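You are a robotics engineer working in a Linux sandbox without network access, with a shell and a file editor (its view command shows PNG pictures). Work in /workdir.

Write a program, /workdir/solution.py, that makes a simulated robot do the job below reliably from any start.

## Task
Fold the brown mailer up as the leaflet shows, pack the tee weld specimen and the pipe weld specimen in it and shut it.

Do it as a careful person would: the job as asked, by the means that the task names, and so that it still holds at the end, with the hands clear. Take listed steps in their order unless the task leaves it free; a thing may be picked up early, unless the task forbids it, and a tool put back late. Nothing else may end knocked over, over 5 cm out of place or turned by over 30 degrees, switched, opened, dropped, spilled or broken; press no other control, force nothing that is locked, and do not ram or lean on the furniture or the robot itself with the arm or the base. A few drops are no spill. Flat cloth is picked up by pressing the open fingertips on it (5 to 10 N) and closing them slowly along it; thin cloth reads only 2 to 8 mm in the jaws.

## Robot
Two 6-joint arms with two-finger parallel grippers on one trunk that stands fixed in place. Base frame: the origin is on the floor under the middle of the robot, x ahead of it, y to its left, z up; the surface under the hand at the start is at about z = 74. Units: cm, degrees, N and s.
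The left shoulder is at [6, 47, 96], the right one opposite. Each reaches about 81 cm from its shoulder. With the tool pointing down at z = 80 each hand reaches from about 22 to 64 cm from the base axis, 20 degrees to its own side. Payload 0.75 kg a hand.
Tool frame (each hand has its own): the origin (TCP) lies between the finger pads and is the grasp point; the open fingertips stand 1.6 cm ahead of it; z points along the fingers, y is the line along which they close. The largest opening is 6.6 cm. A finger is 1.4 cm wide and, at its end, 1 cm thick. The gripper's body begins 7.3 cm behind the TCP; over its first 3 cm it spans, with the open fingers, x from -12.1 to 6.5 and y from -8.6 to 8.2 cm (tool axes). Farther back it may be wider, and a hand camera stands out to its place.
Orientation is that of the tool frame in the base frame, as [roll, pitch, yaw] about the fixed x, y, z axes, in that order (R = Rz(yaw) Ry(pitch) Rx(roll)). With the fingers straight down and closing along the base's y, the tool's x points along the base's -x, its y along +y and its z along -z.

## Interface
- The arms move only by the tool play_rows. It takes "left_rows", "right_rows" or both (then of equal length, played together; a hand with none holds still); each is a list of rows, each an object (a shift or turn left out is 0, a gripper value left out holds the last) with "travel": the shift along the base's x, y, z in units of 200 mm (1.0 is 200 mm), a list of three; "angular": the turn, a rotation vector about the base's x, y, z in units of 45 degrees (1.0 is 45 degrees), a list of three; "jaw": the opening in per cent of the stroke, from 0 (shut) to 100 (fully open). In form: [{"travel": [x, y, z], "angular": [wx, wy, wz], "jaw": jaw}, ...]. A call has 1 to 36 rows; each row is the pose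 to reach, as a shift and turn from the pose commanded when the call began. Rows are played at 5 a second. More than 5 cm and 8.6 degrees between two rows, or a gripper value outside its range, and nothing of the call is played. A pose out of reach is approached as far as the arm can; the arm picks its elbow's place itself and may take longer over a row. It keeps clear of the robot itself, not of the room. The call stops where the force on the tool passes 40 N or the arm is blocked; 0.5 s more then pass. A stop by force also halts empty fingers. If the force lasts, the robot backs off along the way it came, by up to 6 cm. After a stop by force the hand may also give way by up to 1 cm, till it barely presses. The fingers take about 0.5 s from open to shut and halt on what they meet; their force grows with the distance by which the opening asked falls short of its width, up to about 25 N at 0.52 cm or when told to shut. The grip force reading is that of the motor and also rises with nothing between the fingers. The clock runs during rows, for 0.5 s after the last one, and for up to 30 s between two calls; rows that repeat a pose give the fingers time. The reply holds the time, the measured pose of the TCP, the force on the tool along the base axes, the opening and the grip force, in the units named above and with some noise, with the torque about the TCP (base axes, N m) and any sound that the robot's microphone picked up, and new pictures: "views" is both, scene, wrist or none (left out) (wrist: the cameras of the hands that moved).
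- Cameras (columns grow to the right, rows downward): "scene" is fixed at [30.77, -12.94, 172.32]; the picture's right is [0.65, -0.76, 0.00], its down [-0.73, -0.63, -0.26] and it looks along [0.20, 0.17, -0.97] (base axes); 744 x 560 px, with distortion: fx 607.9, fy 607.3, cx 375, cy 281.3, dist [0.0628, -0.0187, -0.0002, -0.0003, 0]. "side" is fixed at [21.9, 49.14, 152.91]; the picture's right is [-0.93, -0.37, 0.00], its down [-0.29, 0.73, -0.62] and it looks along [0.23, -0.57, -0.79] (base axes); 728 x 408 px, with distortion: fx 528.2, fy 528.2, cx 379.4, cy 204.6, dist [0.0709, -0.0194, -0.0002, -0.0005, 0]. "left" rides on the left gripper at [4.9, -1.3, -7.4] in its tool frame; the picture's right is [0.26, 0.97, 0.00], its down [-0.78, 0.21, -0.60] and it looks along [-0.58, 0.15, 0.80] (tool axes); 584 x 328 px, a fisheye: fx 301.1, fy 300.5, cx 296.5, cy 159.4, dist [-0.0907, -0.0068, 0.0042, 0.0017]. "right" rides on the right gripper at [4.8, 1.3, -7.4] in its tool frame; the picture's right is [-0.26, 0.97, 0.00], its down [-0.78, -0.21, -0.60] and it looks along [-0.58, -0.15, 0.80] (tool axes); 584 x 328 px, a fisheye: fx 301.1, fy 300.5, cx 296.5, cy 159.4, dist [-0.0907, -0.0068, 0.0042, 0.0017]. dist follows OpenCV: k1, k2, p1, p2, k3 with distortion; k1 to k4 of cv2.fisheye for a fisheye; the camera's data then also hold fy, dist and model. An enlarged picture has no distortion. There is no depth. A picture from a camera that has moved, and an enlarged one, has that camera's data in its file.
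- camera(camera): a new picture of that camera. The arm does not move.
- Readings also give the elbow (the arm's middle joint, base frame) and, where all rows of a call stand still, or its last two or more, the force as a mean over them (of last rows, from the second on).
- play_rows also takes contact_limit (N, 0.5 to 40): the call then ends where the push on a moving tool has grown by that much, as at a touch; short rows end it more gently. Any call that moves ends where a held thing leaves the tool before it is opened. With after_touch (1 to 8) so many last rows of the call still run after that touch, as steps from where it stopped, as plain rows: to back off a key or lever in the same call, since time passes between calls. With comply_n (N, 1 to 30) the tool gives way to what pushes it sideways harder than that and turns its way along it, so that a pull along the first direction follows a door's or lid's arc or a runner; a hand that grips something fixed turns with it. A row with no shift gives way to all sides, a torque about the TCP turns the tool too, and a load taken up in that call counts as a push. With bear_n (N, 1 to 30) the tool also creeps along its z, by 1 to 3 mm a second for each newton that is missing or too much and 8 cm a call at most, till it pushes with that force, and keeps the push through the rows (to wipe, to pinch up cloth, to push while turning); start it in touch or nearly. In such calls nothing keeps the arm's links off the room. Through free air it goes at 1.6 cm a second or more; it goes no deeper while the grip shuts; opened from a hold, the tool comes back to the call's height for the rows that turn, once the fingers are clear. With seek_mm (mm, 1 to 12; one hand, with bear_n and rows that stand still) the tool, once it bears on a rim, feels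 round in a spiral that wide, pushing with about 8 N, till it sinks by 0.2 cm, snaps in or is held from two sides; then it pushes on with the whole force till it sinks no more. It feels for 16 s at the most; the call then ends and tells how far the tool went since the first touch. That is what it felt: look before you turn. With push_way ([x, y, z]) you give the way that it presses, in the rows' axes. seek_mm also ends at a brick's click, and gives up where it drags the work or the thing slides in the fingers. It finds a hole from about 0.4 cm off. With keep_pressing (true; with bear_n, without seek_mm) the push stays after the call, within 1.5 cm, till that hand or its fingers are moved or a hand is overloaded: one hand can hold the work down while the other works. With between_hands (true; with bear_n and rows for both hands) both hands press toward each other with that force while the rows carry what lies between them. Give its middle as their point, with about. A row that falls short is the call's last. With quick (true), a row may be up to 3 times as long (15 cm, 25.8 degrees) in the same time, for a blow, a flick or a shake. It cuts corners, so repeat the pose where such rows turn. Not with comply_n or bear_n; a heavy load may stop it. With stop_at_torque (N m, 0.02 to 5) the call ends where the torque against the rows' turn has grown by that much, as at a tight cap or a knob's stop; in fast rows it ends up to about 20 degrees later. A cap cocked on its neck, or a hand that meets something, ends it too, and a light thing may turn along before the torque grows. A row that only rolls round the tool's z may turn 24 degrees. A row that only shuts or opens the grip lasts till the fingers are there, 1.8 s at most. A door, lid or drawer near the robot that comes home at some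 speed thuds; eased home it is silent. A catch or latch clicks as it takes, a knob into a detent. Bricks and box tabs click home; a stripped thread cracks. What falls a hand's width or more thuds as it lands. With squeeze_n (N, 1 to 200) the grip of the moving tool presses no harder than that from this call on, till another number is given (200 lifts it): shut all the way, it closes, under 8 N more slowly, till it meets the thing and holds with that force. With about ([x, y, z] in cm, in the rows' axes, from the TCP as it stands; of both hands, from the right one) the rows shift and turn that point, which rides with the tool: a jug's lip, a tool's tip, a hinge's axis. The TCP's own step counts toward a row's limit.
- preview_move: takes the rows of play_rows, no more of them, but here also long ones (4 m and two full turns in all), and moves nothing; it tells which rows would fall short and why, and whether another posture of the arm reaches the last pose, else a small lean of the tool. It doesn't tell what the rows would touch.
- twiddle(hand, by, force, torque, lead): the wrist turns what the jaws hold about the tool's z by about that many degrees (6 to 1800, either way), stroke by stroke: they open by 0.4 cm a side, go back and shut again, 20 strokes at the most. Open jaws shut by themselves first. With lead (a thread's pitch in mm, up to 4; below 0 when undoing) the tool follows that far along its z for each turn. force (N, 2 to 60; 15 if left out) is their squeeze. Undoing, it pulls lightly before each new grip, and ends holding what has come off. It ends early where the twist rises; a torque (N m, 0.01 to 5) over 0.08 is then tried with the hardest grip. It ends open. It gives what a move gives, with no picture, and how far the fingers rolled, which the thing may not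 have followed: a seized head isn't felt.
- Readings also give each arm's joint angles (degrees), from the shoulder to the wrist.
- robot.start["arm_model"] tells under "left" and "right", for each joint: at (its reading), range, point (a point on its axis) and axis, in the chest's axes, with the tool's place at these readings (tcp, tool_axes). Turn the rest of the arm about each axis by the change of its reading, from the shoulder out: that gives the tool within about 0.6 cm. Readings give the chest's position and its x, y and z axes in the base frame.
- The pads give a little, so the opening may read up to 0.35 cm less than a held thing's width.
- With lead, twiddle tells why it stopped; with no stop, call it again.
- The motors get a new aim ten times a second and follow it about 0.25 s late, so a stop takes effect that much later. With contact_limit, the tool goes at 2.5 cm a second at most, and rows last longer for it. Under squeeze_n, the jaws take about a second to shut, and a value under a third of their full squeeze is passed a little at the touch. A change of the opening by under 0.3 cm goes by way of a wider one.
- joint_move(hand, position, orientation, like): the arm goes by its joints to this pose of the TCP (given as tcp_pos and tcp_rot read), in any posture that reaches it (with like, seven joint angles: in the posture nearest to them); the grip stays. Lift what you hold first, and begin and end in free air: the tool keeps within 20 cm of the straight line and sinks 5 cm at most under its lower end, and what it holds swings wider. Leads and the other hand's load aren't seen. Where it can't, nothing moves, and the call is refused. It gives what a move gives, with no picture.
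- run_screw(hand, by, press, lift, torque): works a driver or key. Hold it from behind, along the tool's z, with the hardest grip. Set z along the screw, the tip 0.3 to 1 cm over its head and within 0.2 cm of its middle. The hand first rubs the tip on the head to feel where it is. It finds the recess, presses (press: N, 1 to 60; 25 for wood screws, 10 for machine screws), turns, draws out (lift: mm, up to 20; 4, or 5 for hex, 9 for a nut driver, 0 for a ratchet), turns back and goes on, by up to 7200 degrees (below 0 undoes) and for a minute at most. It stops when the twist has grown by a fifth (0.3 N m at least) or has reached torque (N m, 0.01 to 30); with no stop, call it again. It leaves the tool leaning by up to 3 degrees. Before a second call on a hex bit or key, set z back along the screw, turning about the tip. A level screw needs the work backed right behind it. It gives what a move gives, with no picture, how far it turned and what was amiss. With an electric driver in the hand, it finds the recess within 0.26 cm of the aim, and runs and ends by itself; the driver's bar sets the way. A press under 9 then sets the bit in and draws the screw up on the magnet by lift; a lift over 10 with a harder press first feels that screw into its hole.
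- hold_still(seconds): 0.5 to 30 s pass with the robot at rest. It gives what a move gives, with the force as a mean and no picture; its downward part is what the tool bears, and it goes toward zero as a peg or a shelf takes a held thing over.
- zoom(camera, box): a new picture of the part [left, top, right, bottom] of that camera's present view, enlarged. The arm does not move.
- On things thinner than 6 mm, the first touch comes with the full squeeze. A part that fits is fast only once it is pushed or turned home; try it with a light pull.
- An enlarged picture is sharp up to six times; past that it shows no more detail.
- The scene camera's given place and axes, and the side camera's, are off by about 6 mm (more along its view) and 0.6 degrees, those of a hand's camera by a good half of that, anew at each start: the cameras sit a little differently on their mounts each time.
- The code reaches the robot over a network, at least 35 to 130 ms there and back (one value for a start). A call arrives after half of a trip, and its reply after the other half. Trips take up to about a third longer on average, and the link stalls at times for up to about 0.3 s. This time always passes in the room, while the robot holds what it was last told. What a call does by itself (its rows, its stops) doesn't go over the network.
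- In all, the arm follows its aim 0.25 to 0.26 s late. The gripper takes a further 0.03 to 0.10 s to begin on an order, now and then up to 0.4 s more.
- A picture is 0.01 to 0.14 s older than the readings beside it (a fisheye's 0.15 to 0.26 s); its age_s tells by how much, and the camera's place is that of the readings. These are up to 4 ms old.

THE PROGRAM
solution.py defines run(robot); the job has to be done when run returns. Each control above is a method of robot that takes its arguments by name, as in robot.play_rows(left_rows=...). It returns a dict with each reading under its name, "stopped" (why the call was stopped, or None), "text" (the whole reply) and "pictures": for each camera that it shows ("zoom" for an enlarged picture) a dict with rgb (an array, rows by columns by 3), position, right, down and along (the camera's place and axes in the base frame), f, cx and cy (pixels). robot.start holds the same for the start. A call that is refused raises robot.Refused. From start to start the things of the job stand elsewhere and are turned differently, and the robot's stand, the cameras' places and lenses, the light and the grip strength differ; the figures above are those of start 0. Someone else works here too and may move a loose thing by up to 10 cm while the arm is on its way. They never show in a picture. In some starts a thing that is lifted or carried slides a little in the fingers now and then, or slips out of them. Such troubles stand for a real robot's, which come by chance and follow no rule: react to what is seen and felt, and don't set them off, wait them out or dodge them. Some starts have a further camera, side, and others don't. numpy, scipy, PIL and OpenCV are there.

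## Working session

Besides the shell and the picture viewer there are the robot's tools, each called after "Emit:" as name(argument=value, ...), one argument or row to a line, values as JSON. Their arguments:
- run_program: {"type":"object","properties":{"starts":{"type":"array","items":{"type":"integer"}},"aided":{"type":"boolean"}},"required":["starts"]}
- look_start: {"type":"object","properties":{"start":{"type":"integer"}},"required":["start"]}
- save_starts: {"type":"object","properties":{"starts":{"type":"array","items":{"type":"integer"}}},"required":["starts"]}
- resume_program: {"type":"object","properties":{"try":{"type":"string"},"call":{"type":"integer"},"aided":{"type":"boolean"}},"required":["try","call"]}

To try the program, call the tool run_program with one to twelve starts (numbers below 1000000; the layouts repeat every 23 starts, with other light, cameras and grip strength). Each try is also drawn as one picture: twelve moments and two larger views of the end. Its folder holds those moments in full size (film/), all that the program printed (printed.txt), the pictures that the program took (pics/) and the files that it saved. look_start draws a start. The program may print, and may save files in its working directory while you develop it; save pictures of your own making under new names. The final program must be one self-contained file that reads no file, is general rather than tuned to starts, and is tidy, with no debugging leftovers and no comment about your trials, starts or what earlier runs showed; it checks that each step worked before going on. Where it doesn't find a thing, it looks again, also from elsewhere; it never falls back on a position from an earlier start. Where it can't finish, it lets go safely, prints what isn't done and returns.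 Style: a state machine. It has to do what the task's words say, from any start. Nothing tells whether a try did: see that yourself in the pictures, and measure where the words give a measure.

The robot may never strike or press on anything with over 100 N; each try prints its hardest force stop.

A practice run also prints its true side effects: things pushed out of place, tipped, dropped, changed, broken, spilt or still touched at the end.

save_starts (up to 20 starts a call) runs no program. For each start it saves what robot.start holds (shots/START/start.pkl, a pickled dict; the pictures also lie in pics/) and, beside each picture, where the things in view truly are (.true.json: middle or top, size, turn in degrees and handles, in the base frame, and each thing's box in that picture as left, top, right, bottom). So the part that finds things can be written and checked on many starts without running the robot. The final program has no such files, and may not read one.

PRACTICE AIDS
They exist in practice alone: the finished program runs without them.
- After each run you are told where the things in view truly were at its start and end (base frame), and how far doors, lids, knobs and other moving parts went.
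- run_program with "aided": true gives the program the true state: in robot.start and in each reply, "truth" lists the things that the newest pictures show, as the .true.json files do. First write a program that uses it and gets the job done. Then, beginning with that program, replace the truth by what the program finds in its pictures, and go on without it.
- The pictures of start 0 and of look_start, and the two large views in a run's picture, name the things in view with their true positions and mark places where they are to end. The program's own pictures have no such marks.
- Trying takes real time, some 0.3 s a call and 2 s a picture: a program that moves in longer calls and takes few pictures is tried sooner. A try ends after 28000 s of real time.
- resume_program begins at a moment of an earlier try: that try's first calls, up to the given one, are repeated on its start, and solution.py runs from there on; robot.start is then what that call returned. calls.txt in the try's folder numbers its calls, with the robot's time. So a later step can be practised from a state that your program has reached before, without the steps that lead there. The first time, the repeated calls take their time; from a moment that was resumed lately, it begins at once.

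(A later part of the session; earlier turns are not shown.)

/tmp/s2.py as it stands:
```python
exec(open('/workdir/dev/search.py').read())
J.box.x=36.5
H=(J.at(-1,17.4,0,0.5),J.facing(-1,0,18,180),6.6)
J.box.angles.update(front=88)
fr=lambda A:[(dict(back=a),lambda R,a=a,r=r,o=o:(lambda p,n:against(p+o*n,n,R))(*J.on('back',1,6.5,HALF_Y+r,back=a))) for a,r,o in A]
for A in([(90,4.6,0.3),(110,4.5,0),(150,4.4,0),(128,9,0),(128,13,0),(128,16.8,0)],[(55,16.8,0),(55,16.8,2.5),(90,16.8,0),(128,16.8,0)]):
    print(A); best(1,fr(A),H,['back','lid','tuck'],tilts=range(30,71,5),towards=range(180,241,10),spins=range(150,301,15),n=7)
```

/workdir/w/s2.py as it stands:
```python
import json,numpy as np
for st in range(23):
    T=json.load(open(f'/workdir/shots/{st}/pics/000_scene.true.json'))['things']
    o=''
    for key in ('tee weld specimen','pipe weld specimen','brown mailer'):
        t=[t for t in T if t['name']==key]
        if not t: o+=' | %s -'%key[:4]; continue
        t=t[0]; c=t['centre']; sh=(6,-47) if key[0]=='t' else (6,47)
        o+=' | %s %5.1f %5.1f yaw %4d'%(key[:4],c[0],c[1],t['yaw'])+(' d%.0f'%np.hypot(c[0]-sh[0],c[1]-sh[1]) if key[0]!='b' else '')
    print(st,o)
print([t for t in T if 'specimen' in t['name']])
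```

```bash
cd /workdir; cat src/arm.py src/room.py
```

```text
# ---------------------------------------------------------------- arms
# A hand's pose is (tip, R): the point between the fingers' ends and the tool's axes, both as they truly are.

JOINTS = [0, 1, 3, 4, 5, 6]
HOME = vec(55, 20, 75, 0, 85, 55)
TIP = 1.6
OPEN = 6.6
DOWN = np.diag([-1.0, 1.0, -1.0])


class Trouble(Exception):
    """A step could not be carried out as planned."""


def one_row(a, b):
    """The pose b, or as much of the way from a to it as a row may go."""
    turn = rotvec(b[1] @ a[1].T)
    share = 1 / max(1, np.linalg.norm(b[0] - a[0]) / 4.6, np.degrees(np.linalg.norm(turn)) / 8.3)
    return a[0] + share * (b[0] - a[0]), rot_of(share * turn) @ a[1]


class Arm:
    """Kinematics of one arm, with the errors of its readings and of its servos."""

    def __init__(self, name, start):
        self.name = name
        self.side = 1 if name == 'left' else -1
        model = start['arm_model'][name]
        origin, axes = vec(*start['chest position']), np.array(start['chest axes'], float).T
        self.axes = np.array([unit(axes @ model['axis'][j]) for j in JOINTS])
        self.points = np.array([origin + axes @ model['point'][j] for j in JOINTS])
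        self.q0 = vec(*model['at'])[JOINTS]
        self.low, self.high = np.array(model['range'], float)[JOINTS].T
        u, _, vt = np.linalg.svd(axes @ np.array(model['tool_axes'], float).T)
        self.R0 = u @ vt
        self.tip0 = origin + axes @ model['tcp'] + TIP * self.R0[:, 2]
        self.offset = np.zeros(6)                   # true minus read joint angles
        self.mount = np.zeros(6)                    # error of the hand camera's place, tool axes
        self.way = np.zeros(6)                      # the way each joint last turned
        self.trim = np.zeros(6)                     # what the servo model leaves over, here and now
        self.jaw = OPEN
        self.take(start)
        self.order = self.read
        self.rest_here()

    def take(self, reply):
        R = from_euler(reply[self.name + '_tcp_rot'])
        self.read = (vec(*reply[self.name + '_tcp_pos']) + TIP * R[:, 2], R)
        self.q = vec(*reply[self.name + '_joint angles'])[JOINTS]
        self.gap = reply[self.name + '_finger_gap']

    def rest_here(self):
        self.aim_q = self.q + self.offset
        self.aim = self.pose()

    def chain(self, q):
        """Tip, tool axes, and each joint's axis and a point on it."""
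        R, t = EYE, np.zeros(3)
        axes, points = np.empty((6, 3)), np.empty((6, 3))
        for j in range(6):
            axes[j], points[j] = R @ self.axes[j], R @ self.points[j] + t
            R = R @ rot(self.axes[j], q[j] - self.q0[j])
            t = points[j] - R @ self.points[j]
        return R @ self.tip0 + t, R @ self.R0, axes, points

    def correction(self, q, offset):
        """The rigid move (R, t) that takes a read place of the hand to the true one."""
        p0, R0 = self.chain(q)[:2]
        p1, R1 = self.chain(q + offset)[:2]
        D = R1 @ R0.T
        return D, p1 - D @ p0

    def pose(self):
        D, t = self.correction(self.q, self.offset)
        return D @ self.read[0] + t, D @ self.read[1]

    def solve(self, tip, R, seed=None, margin=1.0):
        """True joint angles for a pose, or None where it is out of reach."""
        q = (self.aim_q if seed is None else seed).copy()
        for _ in range(40):
            p, Rq, axes, points = self.chain(q)
            error = np.r_[tip - p, 15 * rotvec(R @ Rq.T)]
            if np.abs(error).max() < 0.003:
                if seed is HOME:
                    q[3:] = wrap(q[3:] if q[4] > 0 else q[3:] * (1, -1, 1) + (180, 0, 180))
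                    return self.solve(tip, R, q, margin)
                read = q - self.offset
                ok = np.all(read > self.low + margin) and np.all(read < self.high - margin) and read[2] > 20
                return q if ok else None
            J = np.r_[np.cross(axes, p - points).T, 15 * axes.T]
            step = np.degrees(np.linalg.solve(J.T @ J + 0.05 * np.eye(6), J.T @ error))
            q += step * min(1, 20 / np.abs(step).max())
        return None

    def weight(self, q):
        """Rough torque of the arm's own weight about each joint, N m."""
        p, R, axes, points = self.chain(q)
        masses = ((0.8, (points[1] + points[2]) / 2, 1), (0.45, (points[2] + points[3]) / 2, 2),
                  (0.4, (points[3] + points[4]) / 2, 3), (0.7, p + R @ vec(-1, 0, -11.6), 5))
        torque = np.zeros(6)
        for m, centre, last in masses:
            n = last + 1
            torque[:n] += (axes[:n] * np.cross(centre - points[:n], -0.098 * m * Z)).sum(1)
        return torque

    def order_for(self, q, way):
        """The pose to command so that the joints truly come to rest at q."""
        load = self.weight(q)
        sag = vec(0, 0.43, 0, 0, 0, 0) + vec(0, 0.09, 0.17, 0.15, 0.3, 0) * load
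        friction = vec(0.1, 0.03, 0, 0.05, 0.1, 0.12) + vec(0, 0.1, 0.11, 0.2, 0.2, 0) * np.abs(load)
        return self.chain(q - self.offset - sag + friction * way + self.trim)[:2]

    def softness(self, q):
        """How readily the hand gives way upward: 1 with the arm reaching well out, less near the shoulder."""
        p, _, axes, points = self.chain(q)
        return np.clip(np.sum(np.cross(axes, p - points)[1:3, 2] ** 2) / 3000, 0.55, 1)

    def error(self):
        return self.pose()[0] - self.aim[0]

    def between(self, a, b, f):
        """The stop a share f along a leg: the tip goes straight and the wrist's joints turn evenly."""
        tip, jaw, q = (a[i] + f * (b[i] - a[i]) for i in (0, 2, 3))
        for _ in range(12):
            p, R, axes, points = self.chain(q)
            error = tip - p
            if np.abs(error).max() < 0.003:
                return tip, R, jaw, q
            q[:3] += np.clip(np.degrees(np.linalg.solve(np.cross(axes[:3], p - points[:3]).T, error)), -10, 10)
        raise Trouble('the %s hand cannot pass %s' % (self.name, np.round(tip, 1)))


class Body:
    """Both arms and the cameras."""

    def __init__(self, robot):
        self.robot = robot
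        self.reply = robot.start
        self.arms = {h: Arm(h, robot.start) for h in HANDS}
        self.left, self.right = self.arms['left'], self.arms['right']
        self.clicks = 0
        self.moved = []                             # the arms that moved last

    def take(self, reply):
        self.reply = reply
        self.clicks += 'click' in reply['text']
        for arm in self.arms.values():
            arm.take(reply)
        return reply

    def send(self, arm, q):
        """Sends an arm to joint angles; this also fixes the commanded pose anew."""
        arm.trim[:] = 0
        p, R = arm.order = arm.order_for(q, arm.way)
        arm.aim_q, arm.aim = q, arm.chain(q)[:2]
        self.take(self.robot.joint_move(
            hand=arm.name, position=(p - TIP * R[:, 2]).tolist(), like=np.insert(q - arm.offset, 2, 0).tolist(),
            orientation=Rotation.from_matrix(R).as_euler('xyz', degrees=True).tolist()))

    def recover(self, arm):
        """After a stop, tells an arm to stay where it is."""
        arm.way = np.zeros(6)
        try:
            self.send(arm, arm.q + arm.offset)
        except self.robot.Refused:
            arm.order = arm.read
            arm.rest_here()

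    def jump(self, arm, tip, R):
        """Goes by the joints to a pose in free air."""
        q = arm.solve(tip, R, HOME)
        if q is None:
            raise Trouble('the %s hand cannot reach its place' % arm.name)
        arm.way = np.sign(q - arm.aim_q)
        self.send(arm, q)
        if self.reply['stopped']:
            self.recover(arm)
            raise Trouble('the %s arm was stopped on its way' % arm.name)

    def plan(self, paths, speed=None):
        """The stops (tip, R, jaw, joints) along waypoints (tip, R, jaw), in which None keeps the last value.

        paths: arm -> waypoints. Without a speed it is a move through free air, on which the wrist may unwind.
        """
        keys = {}
        for arm, path in paths.items():
            keys[arm] = [(*arm.aim, arm.jaw, arm.aim_q)]
            for point in path:
                last = keys[arm][-1]
                tip, R, jaw = (old if new is None else new for new, old in zip((*point, None, None), last[:3]))
                q = arm.solve(tip, R, last[3] if speed else HOME)
                if q is None:
                    raise Trouble('the %s hand cannot reach %s' % (arm.name, np.round(tip, 1)))
                keys[arm].append((tip, R, jaw, q))
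        speed = speed or 16.0
        stops = {arm: [] for arm in keys}
        for i in range(1, max(len(k) for k in keys.values())):
            ends = {arm: [k[min(j, len(k) - 1)] for j in (i - 1, i)] for arm, k in keys.items()}
            need = 1
            for arm, (a, b) in ends.items():
                axes = [arm.chain(a[3] + f * (b[3] - a[3]))[1] for f in np.linspace(0, 1, 7)]
                turn = 6 * max(np.degrees(np.linalg.norm(rotvec(B @ A.T))) for A, B in zip(axes, axes[1:]))
                need = max(need, np.linalg.norm(b[0] - a[0]) / (speed / 5), abs(b[2] - a[2]) / (speed / 4),
                           turn / min(speed / 2, 7.0), np.abs(b[3] - a[3]).max() / 9)
            n = int(np.ceil(need - 1e-6))
            for arm, (a, b) in ends.items():
                stops[arm] += [arm.between(a, b, (k + 1) / n) for k in range(n)]
        return stops

    def move(self, paths, speed=None, hold=0, **options):
        return self.follow(self.plan(paths, speed), hold, **options)

    def go(self, arm, *path, **options):
        return self.move({arm: path}, **options)

    def follow(self, stops, hold=0, **options):
        steps, count = {}, max(map(len, stops.values())) + hold
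        for arm, row in stops.items():
            if np.linalg.norm(row[-1][0] - arm.aim[0]) > 12:
                arm.trim[:] = 0
            order, way, turned, steps[arm] = arm.order, arm.way, arm.aim_q, []
            for tip, R, jaw, q in row + row[-1:] * (count - len(row)):
                moved = np.abs(q - turned) > 0.05
                way, turned = np.where(moved, np.sign(q - turned), way), np.where(moved, q, turned)
                order = one_row(order, arm.order_for(q, way))
                steps[arm].append((order, jaw, (tip, R), q, way))
        return self.play(steps, **options)

    def creep(self, arm, shift, rows):
        """Shifts a hand slowly and evenly, taking up the joints' friction on the way."""
        (tip, R), q0, way0 = arm.aim, arm.aim_q, arm.way
        q = arm.solve(tip + shift, R)
        if q is None:
            raise Trouble('the %s hand cannot reach %s' % (arm.name, np.round(tip + shift, 1)))
        way = np.where(np.abs(q - q0) > 0.05, np.sign(q - q0), way0)
        return self.play({arm: [(arm.order_for(q0 + f * (q - q0), way0 + f * (way - way0)), arm.jaw,
                                 (tip + f * shift, R), q0 + f * (q - q0), way) for f in np.linspace(0, 1, rows + 1)[1:]]})

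    def play(self, steps, carrying=False, **options):
        """Plays the steps. Card that slides in the fingers stops a call; that matters only when carrying."""
        count, done, slips, self.moved = len(next(iter(steps.values()))), 0, 0, list(steps)
        while done < count:
            size = int(np.ceil((count - done) / np.ceil((count - done) / 36)))
            rows = {}
            for arm, part in steps.items():
                p0, R0 = arm.order
                rows[arm.name + '_rows'] = [
                    dict(travel=((p - TIP * R[:, 2] - p0 + TIP * R0[:, 2]) / 20).tolist(),
                         angular=(np.degrees(rotvec(R @ R0.T)) / 45).tolist(),
                         jaw=float(np.clip(100 * jaw / OPEN, 0, 100))) for (p, R), jaw, *_ in part[done:done + size]]
            reply = self.take(self.robot.play_rows(**rows, **options))
            stopped = reply['stopped']
            row = re.search(r'row (\d+)', stopped or '')
            done += min(int(row.group(1)), size) if row else size
            for arm, part in steps.items():
                arm.order, arm.jaw, arm.aim, arm.aim_q, arm.way = part[done - 1]
            if stopped or 'out of reach' in reply['text']:
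                slid = 'left the tool' in (stopped or '')
                for arm in steps if slid else self.arms.values():
                    self.recover(arm)
                slips += 1
                if carrying or slips > 4 or not slid:
                    raise Trouble(stopped or 'a pose was out of reach')
                done -= 1
        return self.reply

    def settle(self, *arms, within=0.12):
        """In free air, corrects what the servos fall short of their aim."""
        self.wait()
        for _ in range(3):
            steps = {}
            for arm in arms:
                q = arm.solve(*arm.pose(), margin=-5)
                if q is None or np.linalg.norm(arm.error()) < within:
                    continue
                short = np.clip(arm.aim_q - q, -0.7, 0.7)
                short[np.abs(short) < 0.06] = 0
                arm.trim += 0.8 * short
                way = np.where(short != 0, np.sign(short), arm.way)
                steps[arm] = [(arm.order_for(arm.aim_q, way), arm.jaw, arm.aim, arm.aim_q, way)] * 3
            if not steps:
                break
            self.play(steps)

    def wait(self, seconds=0.5):
        self.take(self.robot.hold_still(seconds=seconds))

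    def picture(self, camera):
        return self.robot.camera(camera=camera)['pictures'][camera]


# ---------------------------------------------------------------- room to move in

def gripper_blocks(jaw):
    """The gripper as blocks in its own axes, from the tip: their middles and half sizes."""
    half = jaw / 2
    bounds = np.array([(-0.9, 0.9, half + 1.2, -3.2, 0), (-1.8, 1.8, half + 2.2, -6, -3.2), (-2.8, 2.8, half + 3.2, -8.9, -6),
                       (-2.8, 2.8, 8.6, -11.5, -8.9), (-3.6, 6.5, 2.6, -11.5, -8.9), (-12.1, 0, 2.4, -15, -8.9),
                       (-3.5, 3.5, 3.5, -24, -11.5)])
    low, high = np.c_[bounds[:, 0], -bounds[:, 2], bounds[:, 3]], bounds[:, [1, 2, 4]]
    return (low + high) / 2, (high - low) / 2


LATTICE = np.array([(x, y, z) for x in (-1, 0, 1) for y in np.linspace(-1, 1, 5) for z in (-1, 0, 1)])


def gripper_points(tip, R, jaw):
    middles, halves = gripper_blocks(jaw)
    return tip + (middles[:, None] + halves[:, None] * LATTICE).reshape(-1, 3) @ R.T


def room_around(tip, R, jaw, points):
    """The gripper's distance from the points, from the robot's trunk and, but for its fingers, from the table."""
    middles, halves = gripper_blocks(jaw)
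    own = gripper_points(tip, R, jaw)
    room = min(own[2 * len(LATTICE):, 2].min() - TABLE, np.maximum(own[:, 0] - 16, own[:, 2] - 83).min() - 1.5)
    local = (points - tip) @ R
    local = local[np.abs(local - (0, 0, -10)).max(1) < 20]
    return min(room, (np.abs(local[:, None] - middles) - halves).max(2).min(initial=9))


def face_points(outline, spacing=1.5):
    grid = np.mgrid[-21:22:spacing, -12:27:spacing, 0:1].reshape(3, -1).T
    return np.r_[grid[within(outline, grid)], edge_points(outline, 1.0)[0]]


FACES = {name: face_points(panel[3]) for name, panel in PANELS.items()}


def card_points(box):
    places = placements(box.angles)
    return box.world(np.concatenate([FACES[name] @ R.T + t for name, (R, t) in places.items()]))


def clearance(R, jaw):
    """How far the lowest corner of the fingers lies under their middle."""
    return abs(R[2, 1]) * (1.0 + jaw / 2) + abs(R[2, 0]) * 0.7


def against(point, normal, R):
    """The pose in which the shut fingers' end touches a face at a point."""
    n = np.abs(normal @ R)
    return point + normal * (0.7 * n[0] + n[1] + CARD / 2), R, 0.0
```

```bash
cd /workdir; cat dev/show.sh; ls; dev/show.sh 065_start96 "folding the front wall" 30 230 1
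```

```text
#!/bin/sh
# show.sh RUN_startN "state" lines [width] [occurrence]
awk -v a="$2" -v n="$3" -v o="${5:-1}" 'index($0,">> " a)==1{c++} c>=o&&k<n{print;k++}' /workdir/runs/$1/log.txt | sed 's/-0\. /0 /g; s/-0\.]/0]/g; s/ t[0-9]* / /; s/ 74\.[12] / /' | cut -c1-${4:-170}
dev
pics
runs
shots
solution.py
src
start0
w
>> folding the front wall #191 t325
  hold_down #192 l[-4.6 3.2 12.] e[0.1 0. 0.] g0.0 |
  press #193 l[-4.7 3.2 1.4] e[0. 0. 0.] g0.0 |
  press #195 l[-4.7 3.3 0.5] e[0.3 0.2 0.7] g0.0 |
  set_front #196 r[2.5 -10.6 4.5] e[0.1 -0.2 0.1] g0.0 |
  set_front.sweep #197 r[2.1 -3.4 4.3] e[-0.3 -0.5 0.2] g0.0 | front=123
!! #198 stopped in row 16 (left hand): the force on the tool passed its limit at 40 N (the reading []
   TEXT left_ft_force: [3.6, -2.6, 1.0] / left_torque: [0.18, 0.19, -0.11] / left_gripper_force: 0.0 / right_ft_force: [2.2, 3.8, 2.3] / right_torque: [-0.25, 0.04, 0.09] / right_gripper_force: 25.4 / stopped in row 16 (left hand)
  set_front.sweep #200 r[1.9 -1.7 3.1] e[0 0 0.] g0.0 | box(36.7 -0.2 -90 0) fearR=-11 fearL=-11 front=141
!! trouble: stopped in row 16 (left hand): the force on the tool passed its limit at 40 N (the readings are from @ ['set_front']
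  withdraw #201 r[4.6 -2.1 12.6] e[-0.1 0 0.1] g2.0 | box(40.3 -1.4 -85 0) fearR=-2 fearL=-2 front=80 back=37
  withdraw #202 l[-7.6 3.1 10.] e[0.1 0.1 -0.2] g2.0 |
  look.travel #203 r[22. -4.2 19.2] e[-0.1 0. 0.2] g6.6 l[-22. -4.6 19.1] e[0 0.1 0.1] g6.6 |
LOOK #207 q[0.57] (40.7 -1.0 -85) floor=0 front=80 | err
!! not reached: folding the front wall
>> sliding #207 t362
  hold_wall #208 r[2. -5.4 7.6] e[0 0 -0.1] g4.0 |
  hold_wall #210 r[2. -5.3 3.1] e[0. 0. -0.1] g0.7 | box(40.9 -1.3 -85 0)
  hold_wall #211 r[2. -5.2 3.2] e[0. 0.1 0.] g0.2 | front=86 lid=-0
  slide #212 r[1.9 -5.1 3.3] e[-0.1 0.2 0.1] g0.2 | box(36.1 -0.3 -91 1)
  leave_wall #213 r[2.1 -5.4 14.1] e[0.1 -0.1 0.] g4.0 | front=80
  look.travel #214 r[22. -4.3 19.1] e[0 0.2 0.1] g6.5 l[-22.1 -4.5 19.] e[-0.1 0. 0.] g6.6 |
LOOK #218 q[0.66] (36.4 0.1 -90)  | err
>> folding the front wall #218 t388
  hold_down #219 l[-4.8 3.2 12.] e[-0.1 0. 0.] g0.0 |
  press #220 l[-4.6 3.3 1.6] e[0.1 0.1 0.1] g0.0 |
  press #224 l[-4.8 3.2 0.5] e[0.2 0.1 0.7] g0.0 |
  set_front #225 r[2.4 -8.3 5.1] e[0. 0.2 0.1] g0.0 |
  set_front.sweep #226 r[2.2 -3.2 4.2] e[-0.2 -0.3 0.1] g0.0 | front=125
  set_front.sweep #227 r[2.1 -1.8 3.] e[-0.3 -0.5 0.5] g0.0 F19 | box(36.5 -0.4 -90 0) fearR=-17 fearL=-17 front=143
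```

```bash
cd /workdir; cat dev/over.py; cat dev/cl.py; cat dev/s2.py
```

```text
import pickle, traceback, sys, time, base64, zlib
np.set_printoptions(precision=2, suppress=True, linewidth=190)
LOG = open('log.txt', 'w')
def log(*a):
    LOG.write(' '.join(str(x) for x in a).replace('np.float64', '') + '\n'); LOG.flush()
SHORT = {'front wall': 'front', 'back wall': 'back', 'lid': 'lid', 'tuck flap': 'tuck'}
for _n, _s in (('right', 'R'), ('left', 'L')):
    SHORT.update({_n + ' front ear': 'fear' + _s, _n + ' back ear': 'bear' + _s, _n + ' lid wing': 'wing' + _s,
                  _n + ' outer wall': 'outer' + _s, _n + ' wall top': 'top' + _s, _n + ' inner wall': 'inner' + _s})
def truth(reply):
    out = {}
    for t in reply.get('truth', []):
        n = t['name'].replace('brown mailer', '').strip()
        if t['name'] == 'brown mailer': out['box'] = (*t['centre'], t['yaw'], t['tilt'])
        elif n in SHORT and 'now' in t: out[SHORT[n]] = t['now']
        elif 'specimen' in n: out[n.split()[0]] = (*t['centre'], t['yaw'], t['tilt'])
    return out
LATEST = {}; TAG = ['']; MOCKED = lambda: 'MOCK' in globals()
SKIP = {'play', 'follow', 'move', 'go', 'f', 'take', 'wait', 'sweep', 'travel', 'rise', '<dictcomp>', '<listcomp>', '<lambda>'}
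def caller():
    f = sys._getframe(2); via = ''
    while f.f_code.co_name in SKIP:
        via = f.f_code.co_name if f.f_code.co_name in ('wait', 'sweep', 'travel', 'rise') else via
        f = f.f_back
    return f.f_code.co_name + ('.' + via if via else '')
class Spy:
    def __init__(self, robot): self.r = robot; self.n = 0; self.start = robot.start; self.Refused = robot.Refused; self.shown = {}; self.pending = None; LATEST.update(truth(robot.start))
    def __getattr__(self, k):
        def f(**a):
            try: out = getattr(self.r, k)(**a)
            except self.Refused as e:
                log('!! refused', k, str(e)[:200]); raise
            self.n += 1; LATEST.update(truth(out)); self.clock = out.get('clock', 0)
            if out.get('stopped') or 'out of reach' in out.get('text', ''): log('!! #%d' % self.n, str(out.get('stopped'))[:90], [l[:90] for l in out['text'].split('\n') if 'reach' in l])
            if 'force on the tool' in str(out.get('stopped')): log('   TEXT', ' / '.join(l for l in out['text'].split('\n') if 'stopped' in l or 'force' in l or 'torque' in l)[:900])
            for l in out.get('text', '').split('\n'):
                if not MOCKED() and any(w in l.lower() for w in ('click', 'thud', 'heard')): log('   sound #%d' % self.n, l[:100])
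            return out
        return f
    def changes(self):
        o = ''
        for k, v in LATEST.items():
            old = self.shown.get(k)
            if isinstance(v, tuple):
                if old is None or np.abs((vec(*v) - old) * (5, 5, 5, 0.7, 0.7)).max() > 1.2: o += ' %s(%.1f %.1f %.1f %.0f %.0f)' % (k, *v); self.shown[k] = v
            elif abs(v - (old or 0)) > 1.5: o += ' %s=%.0f' % (k, v); self.shown[k] = v
        return o
class Stop(Exception): pass
class DevJob(Job):
    gauge = None
    def note(self, arms):
        name = caller()
        if not self.box or name == 'settle': return
        o = '%s #%d t%.0f ' % (name, self.robot.n, self.reply['clock'])
        for arm in arms:
            F = np.linalg.norm(self.reply.get(arm.name + '_ft_force', 0))
            o += '%s%s e%s g%.1f %s' % (arm.name[0], self.box.local(arm.pose()[0]).round(1), (arm.error() @ self.box.R).round(1), arm.gap, 'F%.0f ' % F if F > 18 else '')
        for arm in self.arms.values():
            F = vec(*self.reply.get(arm.name + '_ft_force', (0, 0, 0)))
            if arm not in arms and np.linalg.norm(F) > 16: o += '(%s F%s e%s) ' % (arm.name[0], (F @ self.box.R).round(0), (arm.error() @ self.box.R).round(1))
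        log(' ', re.sub(r' +', ' ', o).replace('[ ', '[').replace(' ]', ']') + '|' + self.robot.changes())
    def play(self, steps, **k):
        if MOCKED() and self.box: MOCK.boxes[MOCK.n + 1] = copy.deepcopy(self.box)
        try: return super().play(steps, **k)
        finally: self.note(steps)
    def to_gauge(self, t):
        g = self.gauge; p = g[0] @ vec(*t[:3]) + g[1]
        return p[0], p[1], t[3] + g[2]
    def calibrate(self):
        super().calibrate()
        if 'box' in LATEST:
            t = LATEST['box']; d = self.box.yaw - t[3]; D = rot(Z, d)
            self.gauge = (D, self.box.origin - D @ vec(t[0], t[1], 74), d)
        log('cal', [a.offset.round(1) for a in self.arms.values()], self.box.origin, round(self.box.yaw, 1), LATEST.get('box'))
    def survey(self):
        super().survey()
        if MOCKED(): self.table = Table(colours(View(self.robot.start['pictures']['scene'])), self.box); self.table.bare = table_grid(1.0, (28, 60), (-50, 50)).reshape(-1, 3); self.table.barred = []; self.table.flat.y = self.table.work.y = -6 if self.box.yaw < -150 else 0
        log('table flat', self.table.flat.origin, 'leaflet', len(self.table.leaflet), self.table.leaflet[:, 0].min(initial=99), 'in way', self.in_the_way())
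    def grip_for(self, item):
        out = super().grip_for(item); log('   grip', item.name, out[0].name, 'tilt', out[3], 'width', out[4])
        if MOCKED(): MOCK.width = out[4]
        return out
    def check_grip(self, *a):
        if not MOCKED(): super().check_grip(*a)
    def keep(self, kind, views, **more):
        def lean(v): return {k: x for k, x in v.__dict__.items() if k not in ('light', 'brown')}
        t = {k: self.to_gauge(v) + (v[2], v[4]) if isinstance(v, tuple) and self.gauge else v for k, v in LATEST.items()}
        pickle.dump(dict(views=[lean(v) for v in views], truth=t, box=self.box and self.box.__dict__, **more), open('%s%03d.pkl' % (kind, self.robot.n), 'wb'))
    def look(self, loose=(), others=()):
        if MOCKED(): MOCK.box = copy.deepcopy(self.box)
        global see_box
        real, rec = see_box, []
        def spy(views, guesses, loose, firm):
            out = (copy.deepcopy(guesses[0]), 1.0) if MOCKED() else real(views, guesses, loose, firm); rec.append(round(float(out[1]), 2))
            if len(rec) % 2 and not MOCKED(): self.keep('look', views, guesses=[g.__dict__ for g in guesses], loose=loose, firm=firm)
            return out
        see_box = spy
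        try: super().look(loose, others)
        finally: see_box = real
        b = self.box; o = 'LOOK #%d q%s (%.1f %.1f %.0f) ' % (self.robot.n, rec, b.x, b.y, b.yaw) + ' '.join('%s=%.0f' % (k, b.angles[k]) for k in loose)
        if self.gauge and not MOCKED():
            t = self.to_gauge(LATEST['box']); e = vec(b.x - t[0], b.y - t[1], wrap(b.yaw - t[2]))
            o += ' | err' + (' %s' % e if np.abs(e * (1, 1, 0.2)).max() > 0.25 else '') + ''.join(' %s%+.0f' % (k, b.angles[k] - LATEST.get(k, 0)) for k in CREASES[1:] if abs(b.angles[k] - LATEST.get(k, 0)) > (12 if k[:3] in ('top', 'inn') else 4.5))
        log(o)
    def hand_view(self, arm):
        v = super().hand_view(arm)
        if not MOCKED(): self.keep('hand', [v], caller=caller(), items={k: i.__dict__ for k, i in self.items.items()})
        return v
    def find_items(self, names):
        if MOCKED():
            for n in names: self.items.setdefault(n, Item(n, *self.to_gauge(LATEST[n])))
            return
        super().find_items(names); log('ITEMS #%d' % self.robot.n, *[self.item_error(self.items[n]) for n in names])
    def close_look(self, arm, item):
        if MOCKED(): return item
        seen = super().close_look(arm, item); log('CLOSE #%d' % self.robot.n, self.item_error(seen) if seen else 'err(9 9 9) none'); return seen
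    def look_inside(self, arm):
        tip = arm.aim[0]
        if MOCKED():
            self.travel({arm: (self.at(1, 0, -2, 10), self.box.R @ tool(270, LEAN, 90), OPEN)}); n = TAG[0].split()[2]; self.items[n] = Item(n, *tip[:2]); return [n]
        out = super().look_inside(arm); log('INSIDE #%d' % self.robot.n, *[self.item_error(self.items[n]) for n in out])
        if self.gauge:
            for n in SPECIMENS:
                t = Item(n, *self.to_gauge(LATEST[n]))
                if self.on_floor(t) and n not in out: log('!! missed inside', n)
        return out
    def item_error(self, i):
        t = self.to_gauge(LATEST[i.name]) if self.gauge else (i.x, i.y, i.yaw)
        return '%s(%.1f %.1f %.0f) m%.2f err(%.1f %.1f %.0f)' % (i.name, i.x, i.y, i.yaw, i.merit, i.x - t[0], i.y - t[1], wrap(i.yaw - t[2]) if i.name == 'tee' else 0)
    def attempt(self, state):
        if STOP and state.name.startswith(STOP): raise Stop()
        TAG[0] = state.name; self.save(state.name)
        log('>>', state.name, '#%d t%.0f' % (self.robot.n, self.reply['clock']))
        def act():
            try: state.act()
            except (Trouble, self.robot.Refused) as e:
                log('!! trouble:', str(e)[:100], '@', [f.name for f in traceback.extract_tb(sys.exc_info()[2]) if f.name not in SKIP][1:]); raise
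        super().attempt(state._replace(act=act))
        if state.reached and not state.reached(): log('!! not reached:', state.name)
    def save(self, name):
        def pack(v):
            if isinstance(v, (View, Box, Arm, Item, Table)): return ('OBJ', type(v).__name__, {k: pack(x) for k, x in v.__dict__.items() if k not in ('rgb', 'light', 'brown')})
            return {k: pack(x) for k, x in v.items()} if type(v) is dict else v
        d = {k: pack(v) for k, v in self.__dict__.items() if k not in ('robot', 'reply', 'left', 'right', 'moved')}
        pickle.dump((self.robot.n, name, d), open('state%03d.pkl' % self.robot.n, 'wb'))
    def states(self):
        states = super().states()
        if self.__dict__.get('begin'):
            i = [s.name for s in states].index(self.begin)
            states = [s._replace(reached=lambda: True) if k < i and i > 8 else s for k, s in enumerate(states)]
        return states
def unpack(v):
    if isinstance(v, tuple) and len(v) == 3 and isinstance(v[0], str) and v[0] == 'OBJ':
        o = object.__new__(globals()[v[1]]); o.__dict__ = unpack(v[2]); return o
    return {k: unpack(x) for k, x in v.items()} if type(v) is dict else v

def run(robot):
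    robot = Spy(robot)
    try:
        if RESUME:
            robot.n, name, d = pickle.loads(zlib.decompress(base64.b64decode(RESUME)))
            job = DevJob.__new__(DevJob); job.__dict__.update(unpack(d)); job.robot = robot; job.reply = dict(clock=0)
            job.left, job.right = job.arms['left'], job.arms['right']; job.begin = name if name != 'sliding' else job.to_do[0]
            if job.table: job.table.__dict__.setdefault('middle', Box(35.5, 0, SQUARE))
            if MOCKED():
                for h, a in job.arms.items(): a.offset = a.offset * 0; a.aim_q = a.solve(*a.aim); MOCK.q[h] = a.aim_q; MOCK.cmd[h] = a.order = a.aim; MOCK.jaw[h] = a.jaw
                MOCK.n = robot.n
            job.__dict__.setdefault('moved', []); job.__dict__.setdefault('troubled', False); job.__dict__.setdefault('clicked', set()); job.firm.add('floor')
            exec(HACK)
            if SYNC:
                job.take(robot.start); job.withdraw() if [job.recover(a) for a in job.arms.values()] else 0; job.look(SYNC.split(','))
        else:
            job = DevJob(robot)
        job.work(); log('== DONE t%.0f' % job.reply['clock'], {k: LATEST.get(k) for k in ('lid', 'tuck', 'front', 'back')})
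    except Stop:
        log('== stop t%.0f' % job.reply['clock'])
    except (Trouble, robot.Refused) as e:
        log('== GAVE UP', e, job.to_do[0]); job.withdraw()
    except Exception:
        log('== CRASH', traceback.format_exc()[-900:])
"""cl.py step...: least clearances along a primitive (card angles as at the END of each call, so sweeps are approximate)"""
exec(open('/workdir/dev/s2.py').read())
pose=eval(__import__('os').environ.get('POSE','(36,0,-90)'))
for name in sys.argv[1:]:
    j=dry(name,pose); print(name,j.worst); best={}; n=0
    groups=[]
    for r in j.rows:
        if groups and groups[-1][0][:2]==r[:2] and groups[-1][0][3]==r[3] and groups[-1][0][4]==r[4]: groups[-1].append(r)
        else: groups.append([r])
    for g,nx in zip(groups,groups[1:]+groups[-1:]):
        for i,(fn,ln,poses,h,ang) in enumerate(g):
            f=(i+1)/len(g); a={k:ang[k]+f*(nx[0][4][k]-ang[k]) for k in ang}; s=1 if h=='right' else -1
            c=clear(s,poses[h],cloud(j.box,a),others(s,poses['left' if s>0 else 'right']))
            k=(fn,ln,h[0]); best[k]=min(best.get(k,(9,)),(round(float(c[0]),1),c[1],round(f,1)))
    print('   ','; '.join('%s:%d %s %s %s(%s)'%(*k,*v) for k,v in best.items() if v[0]<1.0))
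"""helpers for offline clearance search on the src/ parts"""
exec(open('/workdir/dev/reach.py').read().split("if __name__")[0])
exec(open('/workdir/dev/grip.py').read())
from scipy.spatial import ConvexHull
from functools import lru_cache
@lru_cache(None)
def hulls(jaw,side):
    o={}
    for n,B in gripper_boxes(jaw,side).items():
        H=ConvexHull(B); pts=np.concatenate([B]+[B[i]+(B[j]-B[i])*np.linspace(0,1,4)[1:-1,None] for i in range(len(B)) for j in range(i)])
        o[n]=(np.unique(H.equations.round(4),axis=0),pts,B)
    return o
PP={}
for n in NAMES:
    g=np.stack(np.meshgrid(np.arange(-22,22,1.),np.arange(-12,27,1.),[0]),-1).reshape(-1,3); PP[n]=np.r_[g[within(PANELS[n][3],g)],edge_points(PANELS[n][3],.6)[0]]
def cloud(box,angles,touch=()):
    pl=placements({**box.angles,**angles}); W={n:box.world(PP[n]@pl[n][0].T+pl[n][1]) for n in NAMES}
    W={n:p for n,p in W.items() if p[:,2].max()>74.5}; lab=np.concatenate([[n]*len(p) for n,p in W.items()])
    return np.concatenate(list(W.values())),lab,np.isin(lab,touch)
def clear(s,pose,C,O=None):
    tip,R,jaw=pose; P,lab,touch=C; L=((P-tip)@R); best=(9,'')
    if O is not None: LO=(O-tip)@R
    for part,(E,pts,B) in hulls(round(jaw,1),-s).items():
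        w=tip+B@R.T; d=(L@E[:,:3].T+E[:,3]).max(1); t=part[:3]
        d=d+np.where(touch,{'tip':3,'roo':1.0}.get(t,0),{'tip':.4}.get(t,0)); i=d.argmin()
        best=min(best,(d[i],t+'/'+lab[i]),(np.maximum(w[:,0]-16,w[:,2]-83).min()-2,t+'/trunk'))
        if t!='tip': best=min(best,(w[:,2].min()-74+(t=='roo'),t+'/table'))
        if O is not None: best=min(best,((LO@E[:,:3].T+E[:,3]).max(1).min()-1.5,t+'/other'))
    return best
def others(s,pose):
    return None if pose is None else np.concatenate([pose[0]+p@pose[1].T for _,p,_ in hulls(round(pose[2],1),s).values()])
def job(pose=(37,0,-90),angles={}):
    j=Job(Rb); j.box=Box(*pose).bent(angles); return j
def margin(arm,tip,R):
    low,high=arm.low,arm.high; arm.low,arm.high=low-15,high+15
    q=arm.solve(tip,R,HOME); arm.low,arm.high=low,high
    if q is None: return -20,None
    m=np.minimum(q-low,high-q); m[2]=min(m[2],q[2]-20); m[4]=min(m[4],q[4]-12); m=m-(2,1.5,1.5,5,5,5)
    return m.min(),q
```

```bash
cd /workdir; grep -h -B3 -A2 "^!! #.*force on the tool" runs/065_start{96,100,93}/log.txt | cut -c1-700; ls runs/065_start96 | head -40; sed -n 195,200p runs/065_start96/calls.txt | cut -c1-400
```

```text
  press #195 t339 l[-4.7 3.3 0.5] e[0.3 0.2 0.7] g0.0 |
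  set_front #196 t343 r[2.5 -10.6 4.5] e[0.1 -0.2 0.1] g0.0 |
  set_front.sweep #197 t345 r[2.1 -3.4 4.3] e[-0.3 -0.5 0.2] g0.0 | front=123
!! #198 stopped in row 16 (left hand): the force on the tool passed its limit at 40 N (the reading []
   TEXT left_ft_force: [3.6, -2.6, 1.0] / left_torque: [0.18, 0.19, -0.11] / left_gripper_force: 0.0 / right_ft_force: [2.2, 3.8, 2.3] / right_torque: [-0.25, 0.04, 0.09] / right_gripper_force: 25.4 / stopped in row 16 (left hand): the force on the tool passed its limit at 40 N (the readings are from after the stop); the commanded pose is now the measured one
  set_front.sweep #200 t351 r[1.9 -1.7 3.1] e[-0. -0. 0.] g0.0 | box(36.7 -0.2 74.1 -90 0) fearR=-11 fearL=-11 front=141
--
  press #178 t298 l[-6.2 16.8 0.5] e[0.1 0.4 0.5] g0.0 |
  press #179 t299 r[14.7 16.6 0.7] e[0.1 -0.1 -0.4] g0.0 |
  press #184 t305 r[14.5 16.6 0.4] e[-0. 0.1 0.5] g0.0 |
!! #185 stopped in row 2 (right hand): the force on the tool passed its limit at 40 N (the reading []
   TEXT left_ft_force: [8.2, -7.6, 0.5] / left_torque: [0.26, 0.14, -0.06] / left_gripper_force: 19.5 / right_ft_force: [-3.6, -3.2, 1.5] / right_torque: [-0.17, 0.07, 0.0] / right_gripper_force: 0.1 / stopped in row 2 (right hand): the force on the tool passed its limit at 40 N (the readings are from after the stop); the commanded pose is now the measured one
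  peel_wing #187 t308 r[14.1 17.1 0.5] e[-0. -0. 0.] g0.0 l[-6.2 17.2 0.6] e[-0. 0. 0.1] g0.0 | box(36.2 -3.1 74.2 -93 0)
--
  press #274 t481 l[-4.9 3.3 0.4] e[0.2 0.2 0.6] g0.0 |
  set_front #275 t484 r[2.6 -10.4 4.4] e[0.2 0. -0.1] g0.0 |
  set_front.sweep #276 t487 r[2.1 -3.4 4.3] e[-0.3 -0.5 0.2] g0.0 | front=122
!! #277 stopped in row 16 (left hand): the force on the tool passed its limit at 40 N (the reading []
   TEXT left_ft_force: [-0.2, -0.8, 1.0] / left_torque: [0.06, 0.06, 0.0] / left_gripper_force: 0.1 / right_ft_force: [-0.1, -0.1, 1.5] / right_torque: [0.18, -0.2, -0.11] / right_gripper_force: 21.3 / stopped in row 16 (left hand): the force on the tool passed its limit at 40 N (the readings are from after the stop); the commanded pose is now the measured one
  set_front.sweep #279 t492 r[1.9 -1.9 3.2] e[-0. -0. 0.] g0.0 | box(36.7 -3.6 74.1 -89 0) fearR=-11 front=141 fearL=-11
--
  set_front #218 t394 l[-2.7 -10.7 4.4] e[-0.3 -0. 0.1] g0.0 |
  set_front.sweep #219 t397 l[-2.2 -3.4 4.1] e[0.2 -0.4 -0.] g0.0 | front=126
  set_front.sweep #220 t401 l[-2. -1.8 2.9] e[0.4 -0.4 0.5] g0.0 F19 | box(36.3 6.4 74.1 -90 0) fearR=-19 front=144 fearL=-19
!! #221 stopped in row 2 (right hand): the force on the tool passed its limit at 40 N (the reading []
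   TEXT left_ft_force: [-0.2, 1.0, 1.4] / left_torque: [-0.05, -0.39, 0.01] / left_gripper_force: 22.5 / right_ft_force: [4.4, 5.6, -1.4] / right_torque: [-0.26, 0.16, 0.06] / right_gripper_force: 0.1 / stopped in row 2 (right hand): the force on the tool passed its limit at 40 N (the readings are from after the stop); the commanded pose is now the measured one
  set_front #223 t404 l[-1.8 -1.5 2.9] e[0. -0. 0.1] g0.0 | box(36.7 6.3 74.1 -90 0)
calls.txt
film
film.png
hand390.pkl
hand393.pkl
hand412.pkl
hand420.pkl
hand423.pkl
hand438.pkl
log.txt
look089.pkl
look115.pkl
look128.pkl
look152.pkl
look172.pkl
look191.pkl
look207.pkl
look218.pkl
look236.pkl
look258.pkl
look280.pkl
look302.pkl
look322.pkl
look357.pkl
look387.pkl
look417.pkl
look443.pkl
look464.pkl
look484.pkl
look496.pkl
look513.pkl
look546.pkl
pics
printed.txt
solution.py
state000.pkl
state069.pkl
state075.pkl
state089.pkl
state115.pkl
195 339.4 s play_rows
196 342.6 s play_rows
197 345.3 s play_rows
198 349.2 s play_rows
199 350.0 s joint_move
200 350.8 s joint_move
```

```bash
cd /workdir; for s in 92 93 96 99 100 102 103 104 105 107 110 114; do echo "== $s"; dev/show.sh 065_start$s "folding the front wall" 14 200 1 | grep -E "press|sweep|set_front|!! #" | tail -n +2 | head -7 | cut -c1-170; done
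```

```text
== 92
  press #192 l[-4.6 3.4 0.6] e[0.4 0.3 0.8] g0.0 |
  set_front #193 r[2.4 -10.3 4.4] e[0. 0.1 0.] g0.0 |
  set_front.sweep #194 r[2. -3.4 4.3] e[-0.4 -0.4 0.2] g0.0 | front=122
  set_front.sweep #195 r[1.9 -1.9 3.] e[-0.5 -0.6 0.6] g0.0 F19 | fearR=-18 front=144 fearL=-18
  set_front #196 r[2. -1.8 2.8] e[-0.4 -0.4 0.7] g0.0 F22 | fearR=-25 front=146 fearL=-25
  set_front.sweep #198 r[2.3 -8.4 4.8] e[-0.1 -0.1 0.1] g0.0 | box(36.3 -0.1 -90 0) fearR=-13 front=88 fearL=-13
  set_front #199 r[5.3 -8.3 13.8] e[-0.1 0 0.] g0.0 l[-4.8 3.2 9.8] e[0.2 0.1 0] g0.0 |
== 93
  press #216 r[4.6 3.1 0.3] e[-0.4 0. 0.5] g0.0 |
  press #217 r[4.6 3.2 0.3] e[-0.6 0.1 0.8] g0.0 |
  set_front #218 l[-2.7 -10.7 4.4] e[-0.3 0 0.1] g0.0 |
  set_front.sweep #219 l[-2.2 -3.4 4.1] e[0.2 -0.4 0] g0.0 | front=126
  set_front.sweep #220 l[-2. -1.8 2.9] e[0.4 -0.4 0.5] g0.0 F19 | box(36.3 6.4 -90 0) fearR=-19 front=144 fearL=-19
!! #221 stopped in row 2 (right hand): the force on the tool passed its limit at 40 N (the reading []
  set_front #223 l[-1.8 -1.5 2.9] e[0. 0 0.1] g0.0 | box(36.7 6.3 -90 0)
== 96
  press #195 l[-4.7 3.3 0.5] e[0.3 0.2 0.7] g0.0 |
  set_front #196 r[2.5 -10.6 4.5] e[0.1 -0.2 0.1] g0.0 |
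  set_front.sweep #197 r[2.1 -3.4 4.3] e[-0.3 -0.5 0.2] g0.0 | front=123
!! #198 stopped in row 16 (left hand): the force on the tool passed its limit at 40 N (the reading []
  set_front.sweep #200 r[1.9 -1.7 3.1] e[0 0 0.] g0.0 | box(36.7 -0.2 -90 0) fearR=-11 fearL=-11 front=141
!! trouble: stopped in row 16 (left hand): the force on the tool passed its limit at 40 N (the readings are from @ ['set_front']
== 99
  press #231 l[-4.7 3.4 0.5] e[0.3 0.3 0.7] g0.0 |
  set_front #232 r[2.6 -10.2 4.4] e[0.2 0.1 -0.1] g0.0 |
  set_front.sweep #233 r[2.1 -3.3 4.2] e[-0.3 -0.4 0.1] g0.0 | front=121
  set_front.sweep #234 r[2. -1.8 2.9] e[-0.4 -0.5 0.5] g0.0 F20 | box(36.6 0.2 -89 0) fearR=-16 front=143 fearL=-16
  set_front #235 r[2. -1.7 2.7] e[-0.4 -0.3 0.6] g0.0 F19 | fearR=-22 front=145 fearL=-22
  set_front.sweep #237 r[2.4 -8.3 4.8] e[0. 0 0.1] g0.0 | fearR=-13 front=88 fearL=-13
  set_front #238 r[5.4 -8.3 13.6] e[0. -0.1 -0.1] g0.0 l[-5.2 3.1 9.7] e[-0.2 0 -0.1] g0.0 |
== 100
  press #274 l[-4.9 3.3 0.4] e[0.2 0.2 0.6] g0.0 |
  set_front #275 r[2.6 -10.4 4.4] e[0.2 0. -0.1] g0.0 |
  set_front.sweep #276 r[2.1 -3.4 4.3] e[-0.3 -0.5 0.2] g0.0 | front=122
!! #277 stopped in row 16 (left hand): the force on the tool passed its limit at 40 N (the reading []
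  set_front.sweep #279 r[1.9 -1.9 3.2] e[0 0 0.] g0.0 | box(36.7 -3.6 -89 0) fearR=-11 front=141 fearL=-11
!! trouble: stopped in row 16 (left hand): the force on the tool passed its limit at 40 N (the readings are from @ ['set_front']
== 102
  press #206 l[-4.7 3.2 0.5] e[0.4 0.1 0.7] g0.0 |
  set_front #207 r[2.3 -10.5 4.3] e[-0.1 0 -0.1] g0.0 |
  set_front.sweep #208 r[2. -3.4 4.1] e[-0.4 -0.5 0.] g0.0 | front=122
  set_front.sweep #209 r[1.9 -1.9 2.9] e[-0.5 -0.6 0.5] g0.0 | box(36.6 0.4 -89 0) fearR=-15 front=142 fearL=-15
  set_front #210 r[1.9 -1.8 2.8] e[-0.5 -0.5 0.7] g0.0 | fearR=-17 fearL=-17
  set_front.sweep #212 r[2.3 -8.2 4.7] e[-0.1 0. -0.1] g0.0 | fearR=-9 front=86 fearL=-9
  set_front #213 r[5.3 -8.2 13.7] e[-0.1 0. -0.1] g0.0 l[-5. 3.2 9.8] e[0.1 0.1 -0.1] g0.0 |
== 103
  press #213 l[-4.9 3.2 0.4] e[0.2 0.1 0.6] g0.0 |
  set_front #214 r[2.4 -10.3 4.4] e[0 0. 0] g0.0 |
  set_front.sweep #215 r[2. -3.4 4.3] e[-0.4 -0.4 0.2] g0.0 | front=121
  set_front.sweep #216 r[2. -1.9 3.] e[-0.4 -0.5 0.6] g0.0 F20 | fearR=-16 front=143 fearL=-16
  set_front #217 r[2. -1.7 2.8] e[-0.4 -0.4 0.7] g0.0 F19 | fearR=-23 front=145 fearL=-23
  set_front.sweep #219 r[2.4 -8.4 4.8] e[0 -0.1 0.] g0.0 | fearR=-13 front=88 fearL=-13
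  set_front #220 r[5.3 -8.3 13.6] e[-0.1 0 -0.2] g0.0 l[-5.2 3.1 9.7] e[-0.2 0. -0.1] g0.0 |
== 104
  press #187 l[-4.8 3.3 0.4] e[0.3 0.2 0.6] g0.0 |
  set_front #188 r[2.4 -10.6 4.4] e[0. -0.1 0.] g0.0 |
  set_front.sweep #189 r[2. -3.2 4.4] e[-0.4 -0.3 0.3] g0.0 | front=122
  set_front.sweep #190 r[1.9 -1.6 3.1] e[-0.5 -0.3 0.7] g0.0 | box(35.8 0.4 -88 0) fearR=-17 front=143 fearL=-17
  set_front #191 r[1.9 -1.5 3.] e[-0.5 -0.1 0.8] g0.0 F20 | fearR=-23 front=145 fearL=-23
  set_front.sweep #193 r[2.3 -8.3 4.7] e[-0.1 0 -0.1] g0.0 | fearR=-13 front=88 fearL=-13
  set_front #194 r[5.4 -8.2 13.6] e[0. 0.1 -0.1] g0.0 l[-5. 3.2 9.6] e[0. 0.1 -0.2] g0.0 |
== 105
  press #175 l[-4.6 3.1 0.4] e[0.4 0. 0.6] g0.0 |
  set_front #176 r[2.5 -10.4 4.5] e[0.1 0.1 0.] g0.0 |
  set_front.sweep #177 r[2.1 -3.4 4.2] e[-0.3 -0.4 0.2] g0.0 | front=123
  set_front.sweep #178 r[2. -1.8 2.9] e[-0.4 -0.5 0.5] g0.0 F21 | box(36.5 -0.5 -90 0) fearL=-18 fearR=-18 front=143
  set_front #179 r[1.9 -1.7 2.8] e[-0.5 -0.4 0.6] g0.0 F20 | fearL=-24 fearR=-24 front=145
  set_front.sweep #181 r[2.4 -8.2 4.7] e[0 0.1 -0.1] g0.0 | fearL=-13 fearR=-13 front=88
  set_front #182 r[5.4 -8.1 13.7] e[0. 0.1 -0.1] g0.0 l[-5. 3. 9.6] e[0.1 -0.2 -0.2] g0.0 |
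== 107
  press #185 l[-4.7 3.2 0.3] e[0.3 0.1 0.5] g0.0 |
  press #186 l[-4.7 3.2 0.3] e[0.5 0.1 0.7] g0.0 |
  set_front #187 r[2.5 -10.5 4.4] e[0.1 0. 0.] g0.0 |
  set_front.sweep #188 r[2.1 -3.4 4.2] e[-0.3 -0.5 0.2] g0.0 | front=123
  set_front.sweep #189 r[1.9 -1.9 3.] e[-0.5 -0.6 0.6] g0.0 F20 | box(36.6 -0.3 -91 0) fearL=-16 front=143 fearR=-16
  set_front #190 r[1.9 -1.8 2.9] e[-0.5 -0.4 0.7] g0.0 F20 | fearL=-22 front=145 fearR=-22
  set_front.sweep #192 r[2.3 -8.1 4.8] e[-0.1 0.1 0.] g0.0 | fearL=-13 front=88 fearR=-13
== 110
  press #223 l[-4.8 3.2 0.3] e[0.2 0.1 0.5] g0.0 |
  press #224 l[-4.8 3.3 0.3] e[0.4 0.2 0.7] g0.0 |
  set_front #225 r[2.4 -10.4 4.5] e[0. 0. 0.1] g0.0 |
  set_front.sweep #226 r[2. -3.3 4.3] e[-0.4 -0.4 0.2] g0.0 | front=123
  set_front.sweep #227 r[1.9 -1.9 3.] e[-0.5 -0.6 0.6] g0.0 F19 | fearL=-20 front=144 fearR=-20
  set_front #228 r[1.9 -1.7 2.8] e[-0.5 -0.4 0.7] g0.0 F22 | fearL=-28 front=147 fearR=-28
  set_front.sweep #230 r[2.4 -8.2 4.7] e[0 0. 0] g0.0 | box(36.1 -0.1 -90 0) fearL=-19 front=89 fearR=-19
== 114
  press #192 l[-4.9 3.4 0.5] e[0.1 0.3 0.7] g0.0 |
  set_front #193 r[2.4 -10.6 4.4] e[0. -0.2 0.] g0.0 |
  set_front.sweep #194 r[2.1 -3.4 4.4] e[-0.3 -0.5 0.3] g0.0 | front=121
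  set_front.sweep #195 r[2. -1.8 3.] e[-0.4 -0.5 0.6] g0.0 F19 | fearR=-18 front=143 fearL=-18
  set_front #196 r[2. -1.7 2.8] e[-0.4 -0.4 0.7] g0.0 F21 | fearR=-24 front=146 fearL=-24
  set_front.sweep #198 r[2.4 -8.2 4.8] e[0. 0. 0.] g0.0 | box(36.4 -0.3 -91 0) fearR=-14 front=88 fearL=-14
  set_front #199 r[5.3 -8.2 13.8] e[-0.1 0.1 0.] g0.0 l[-5.2 3.3 9.9] e[-0.1 0.2 0.1] g0.0 |
```

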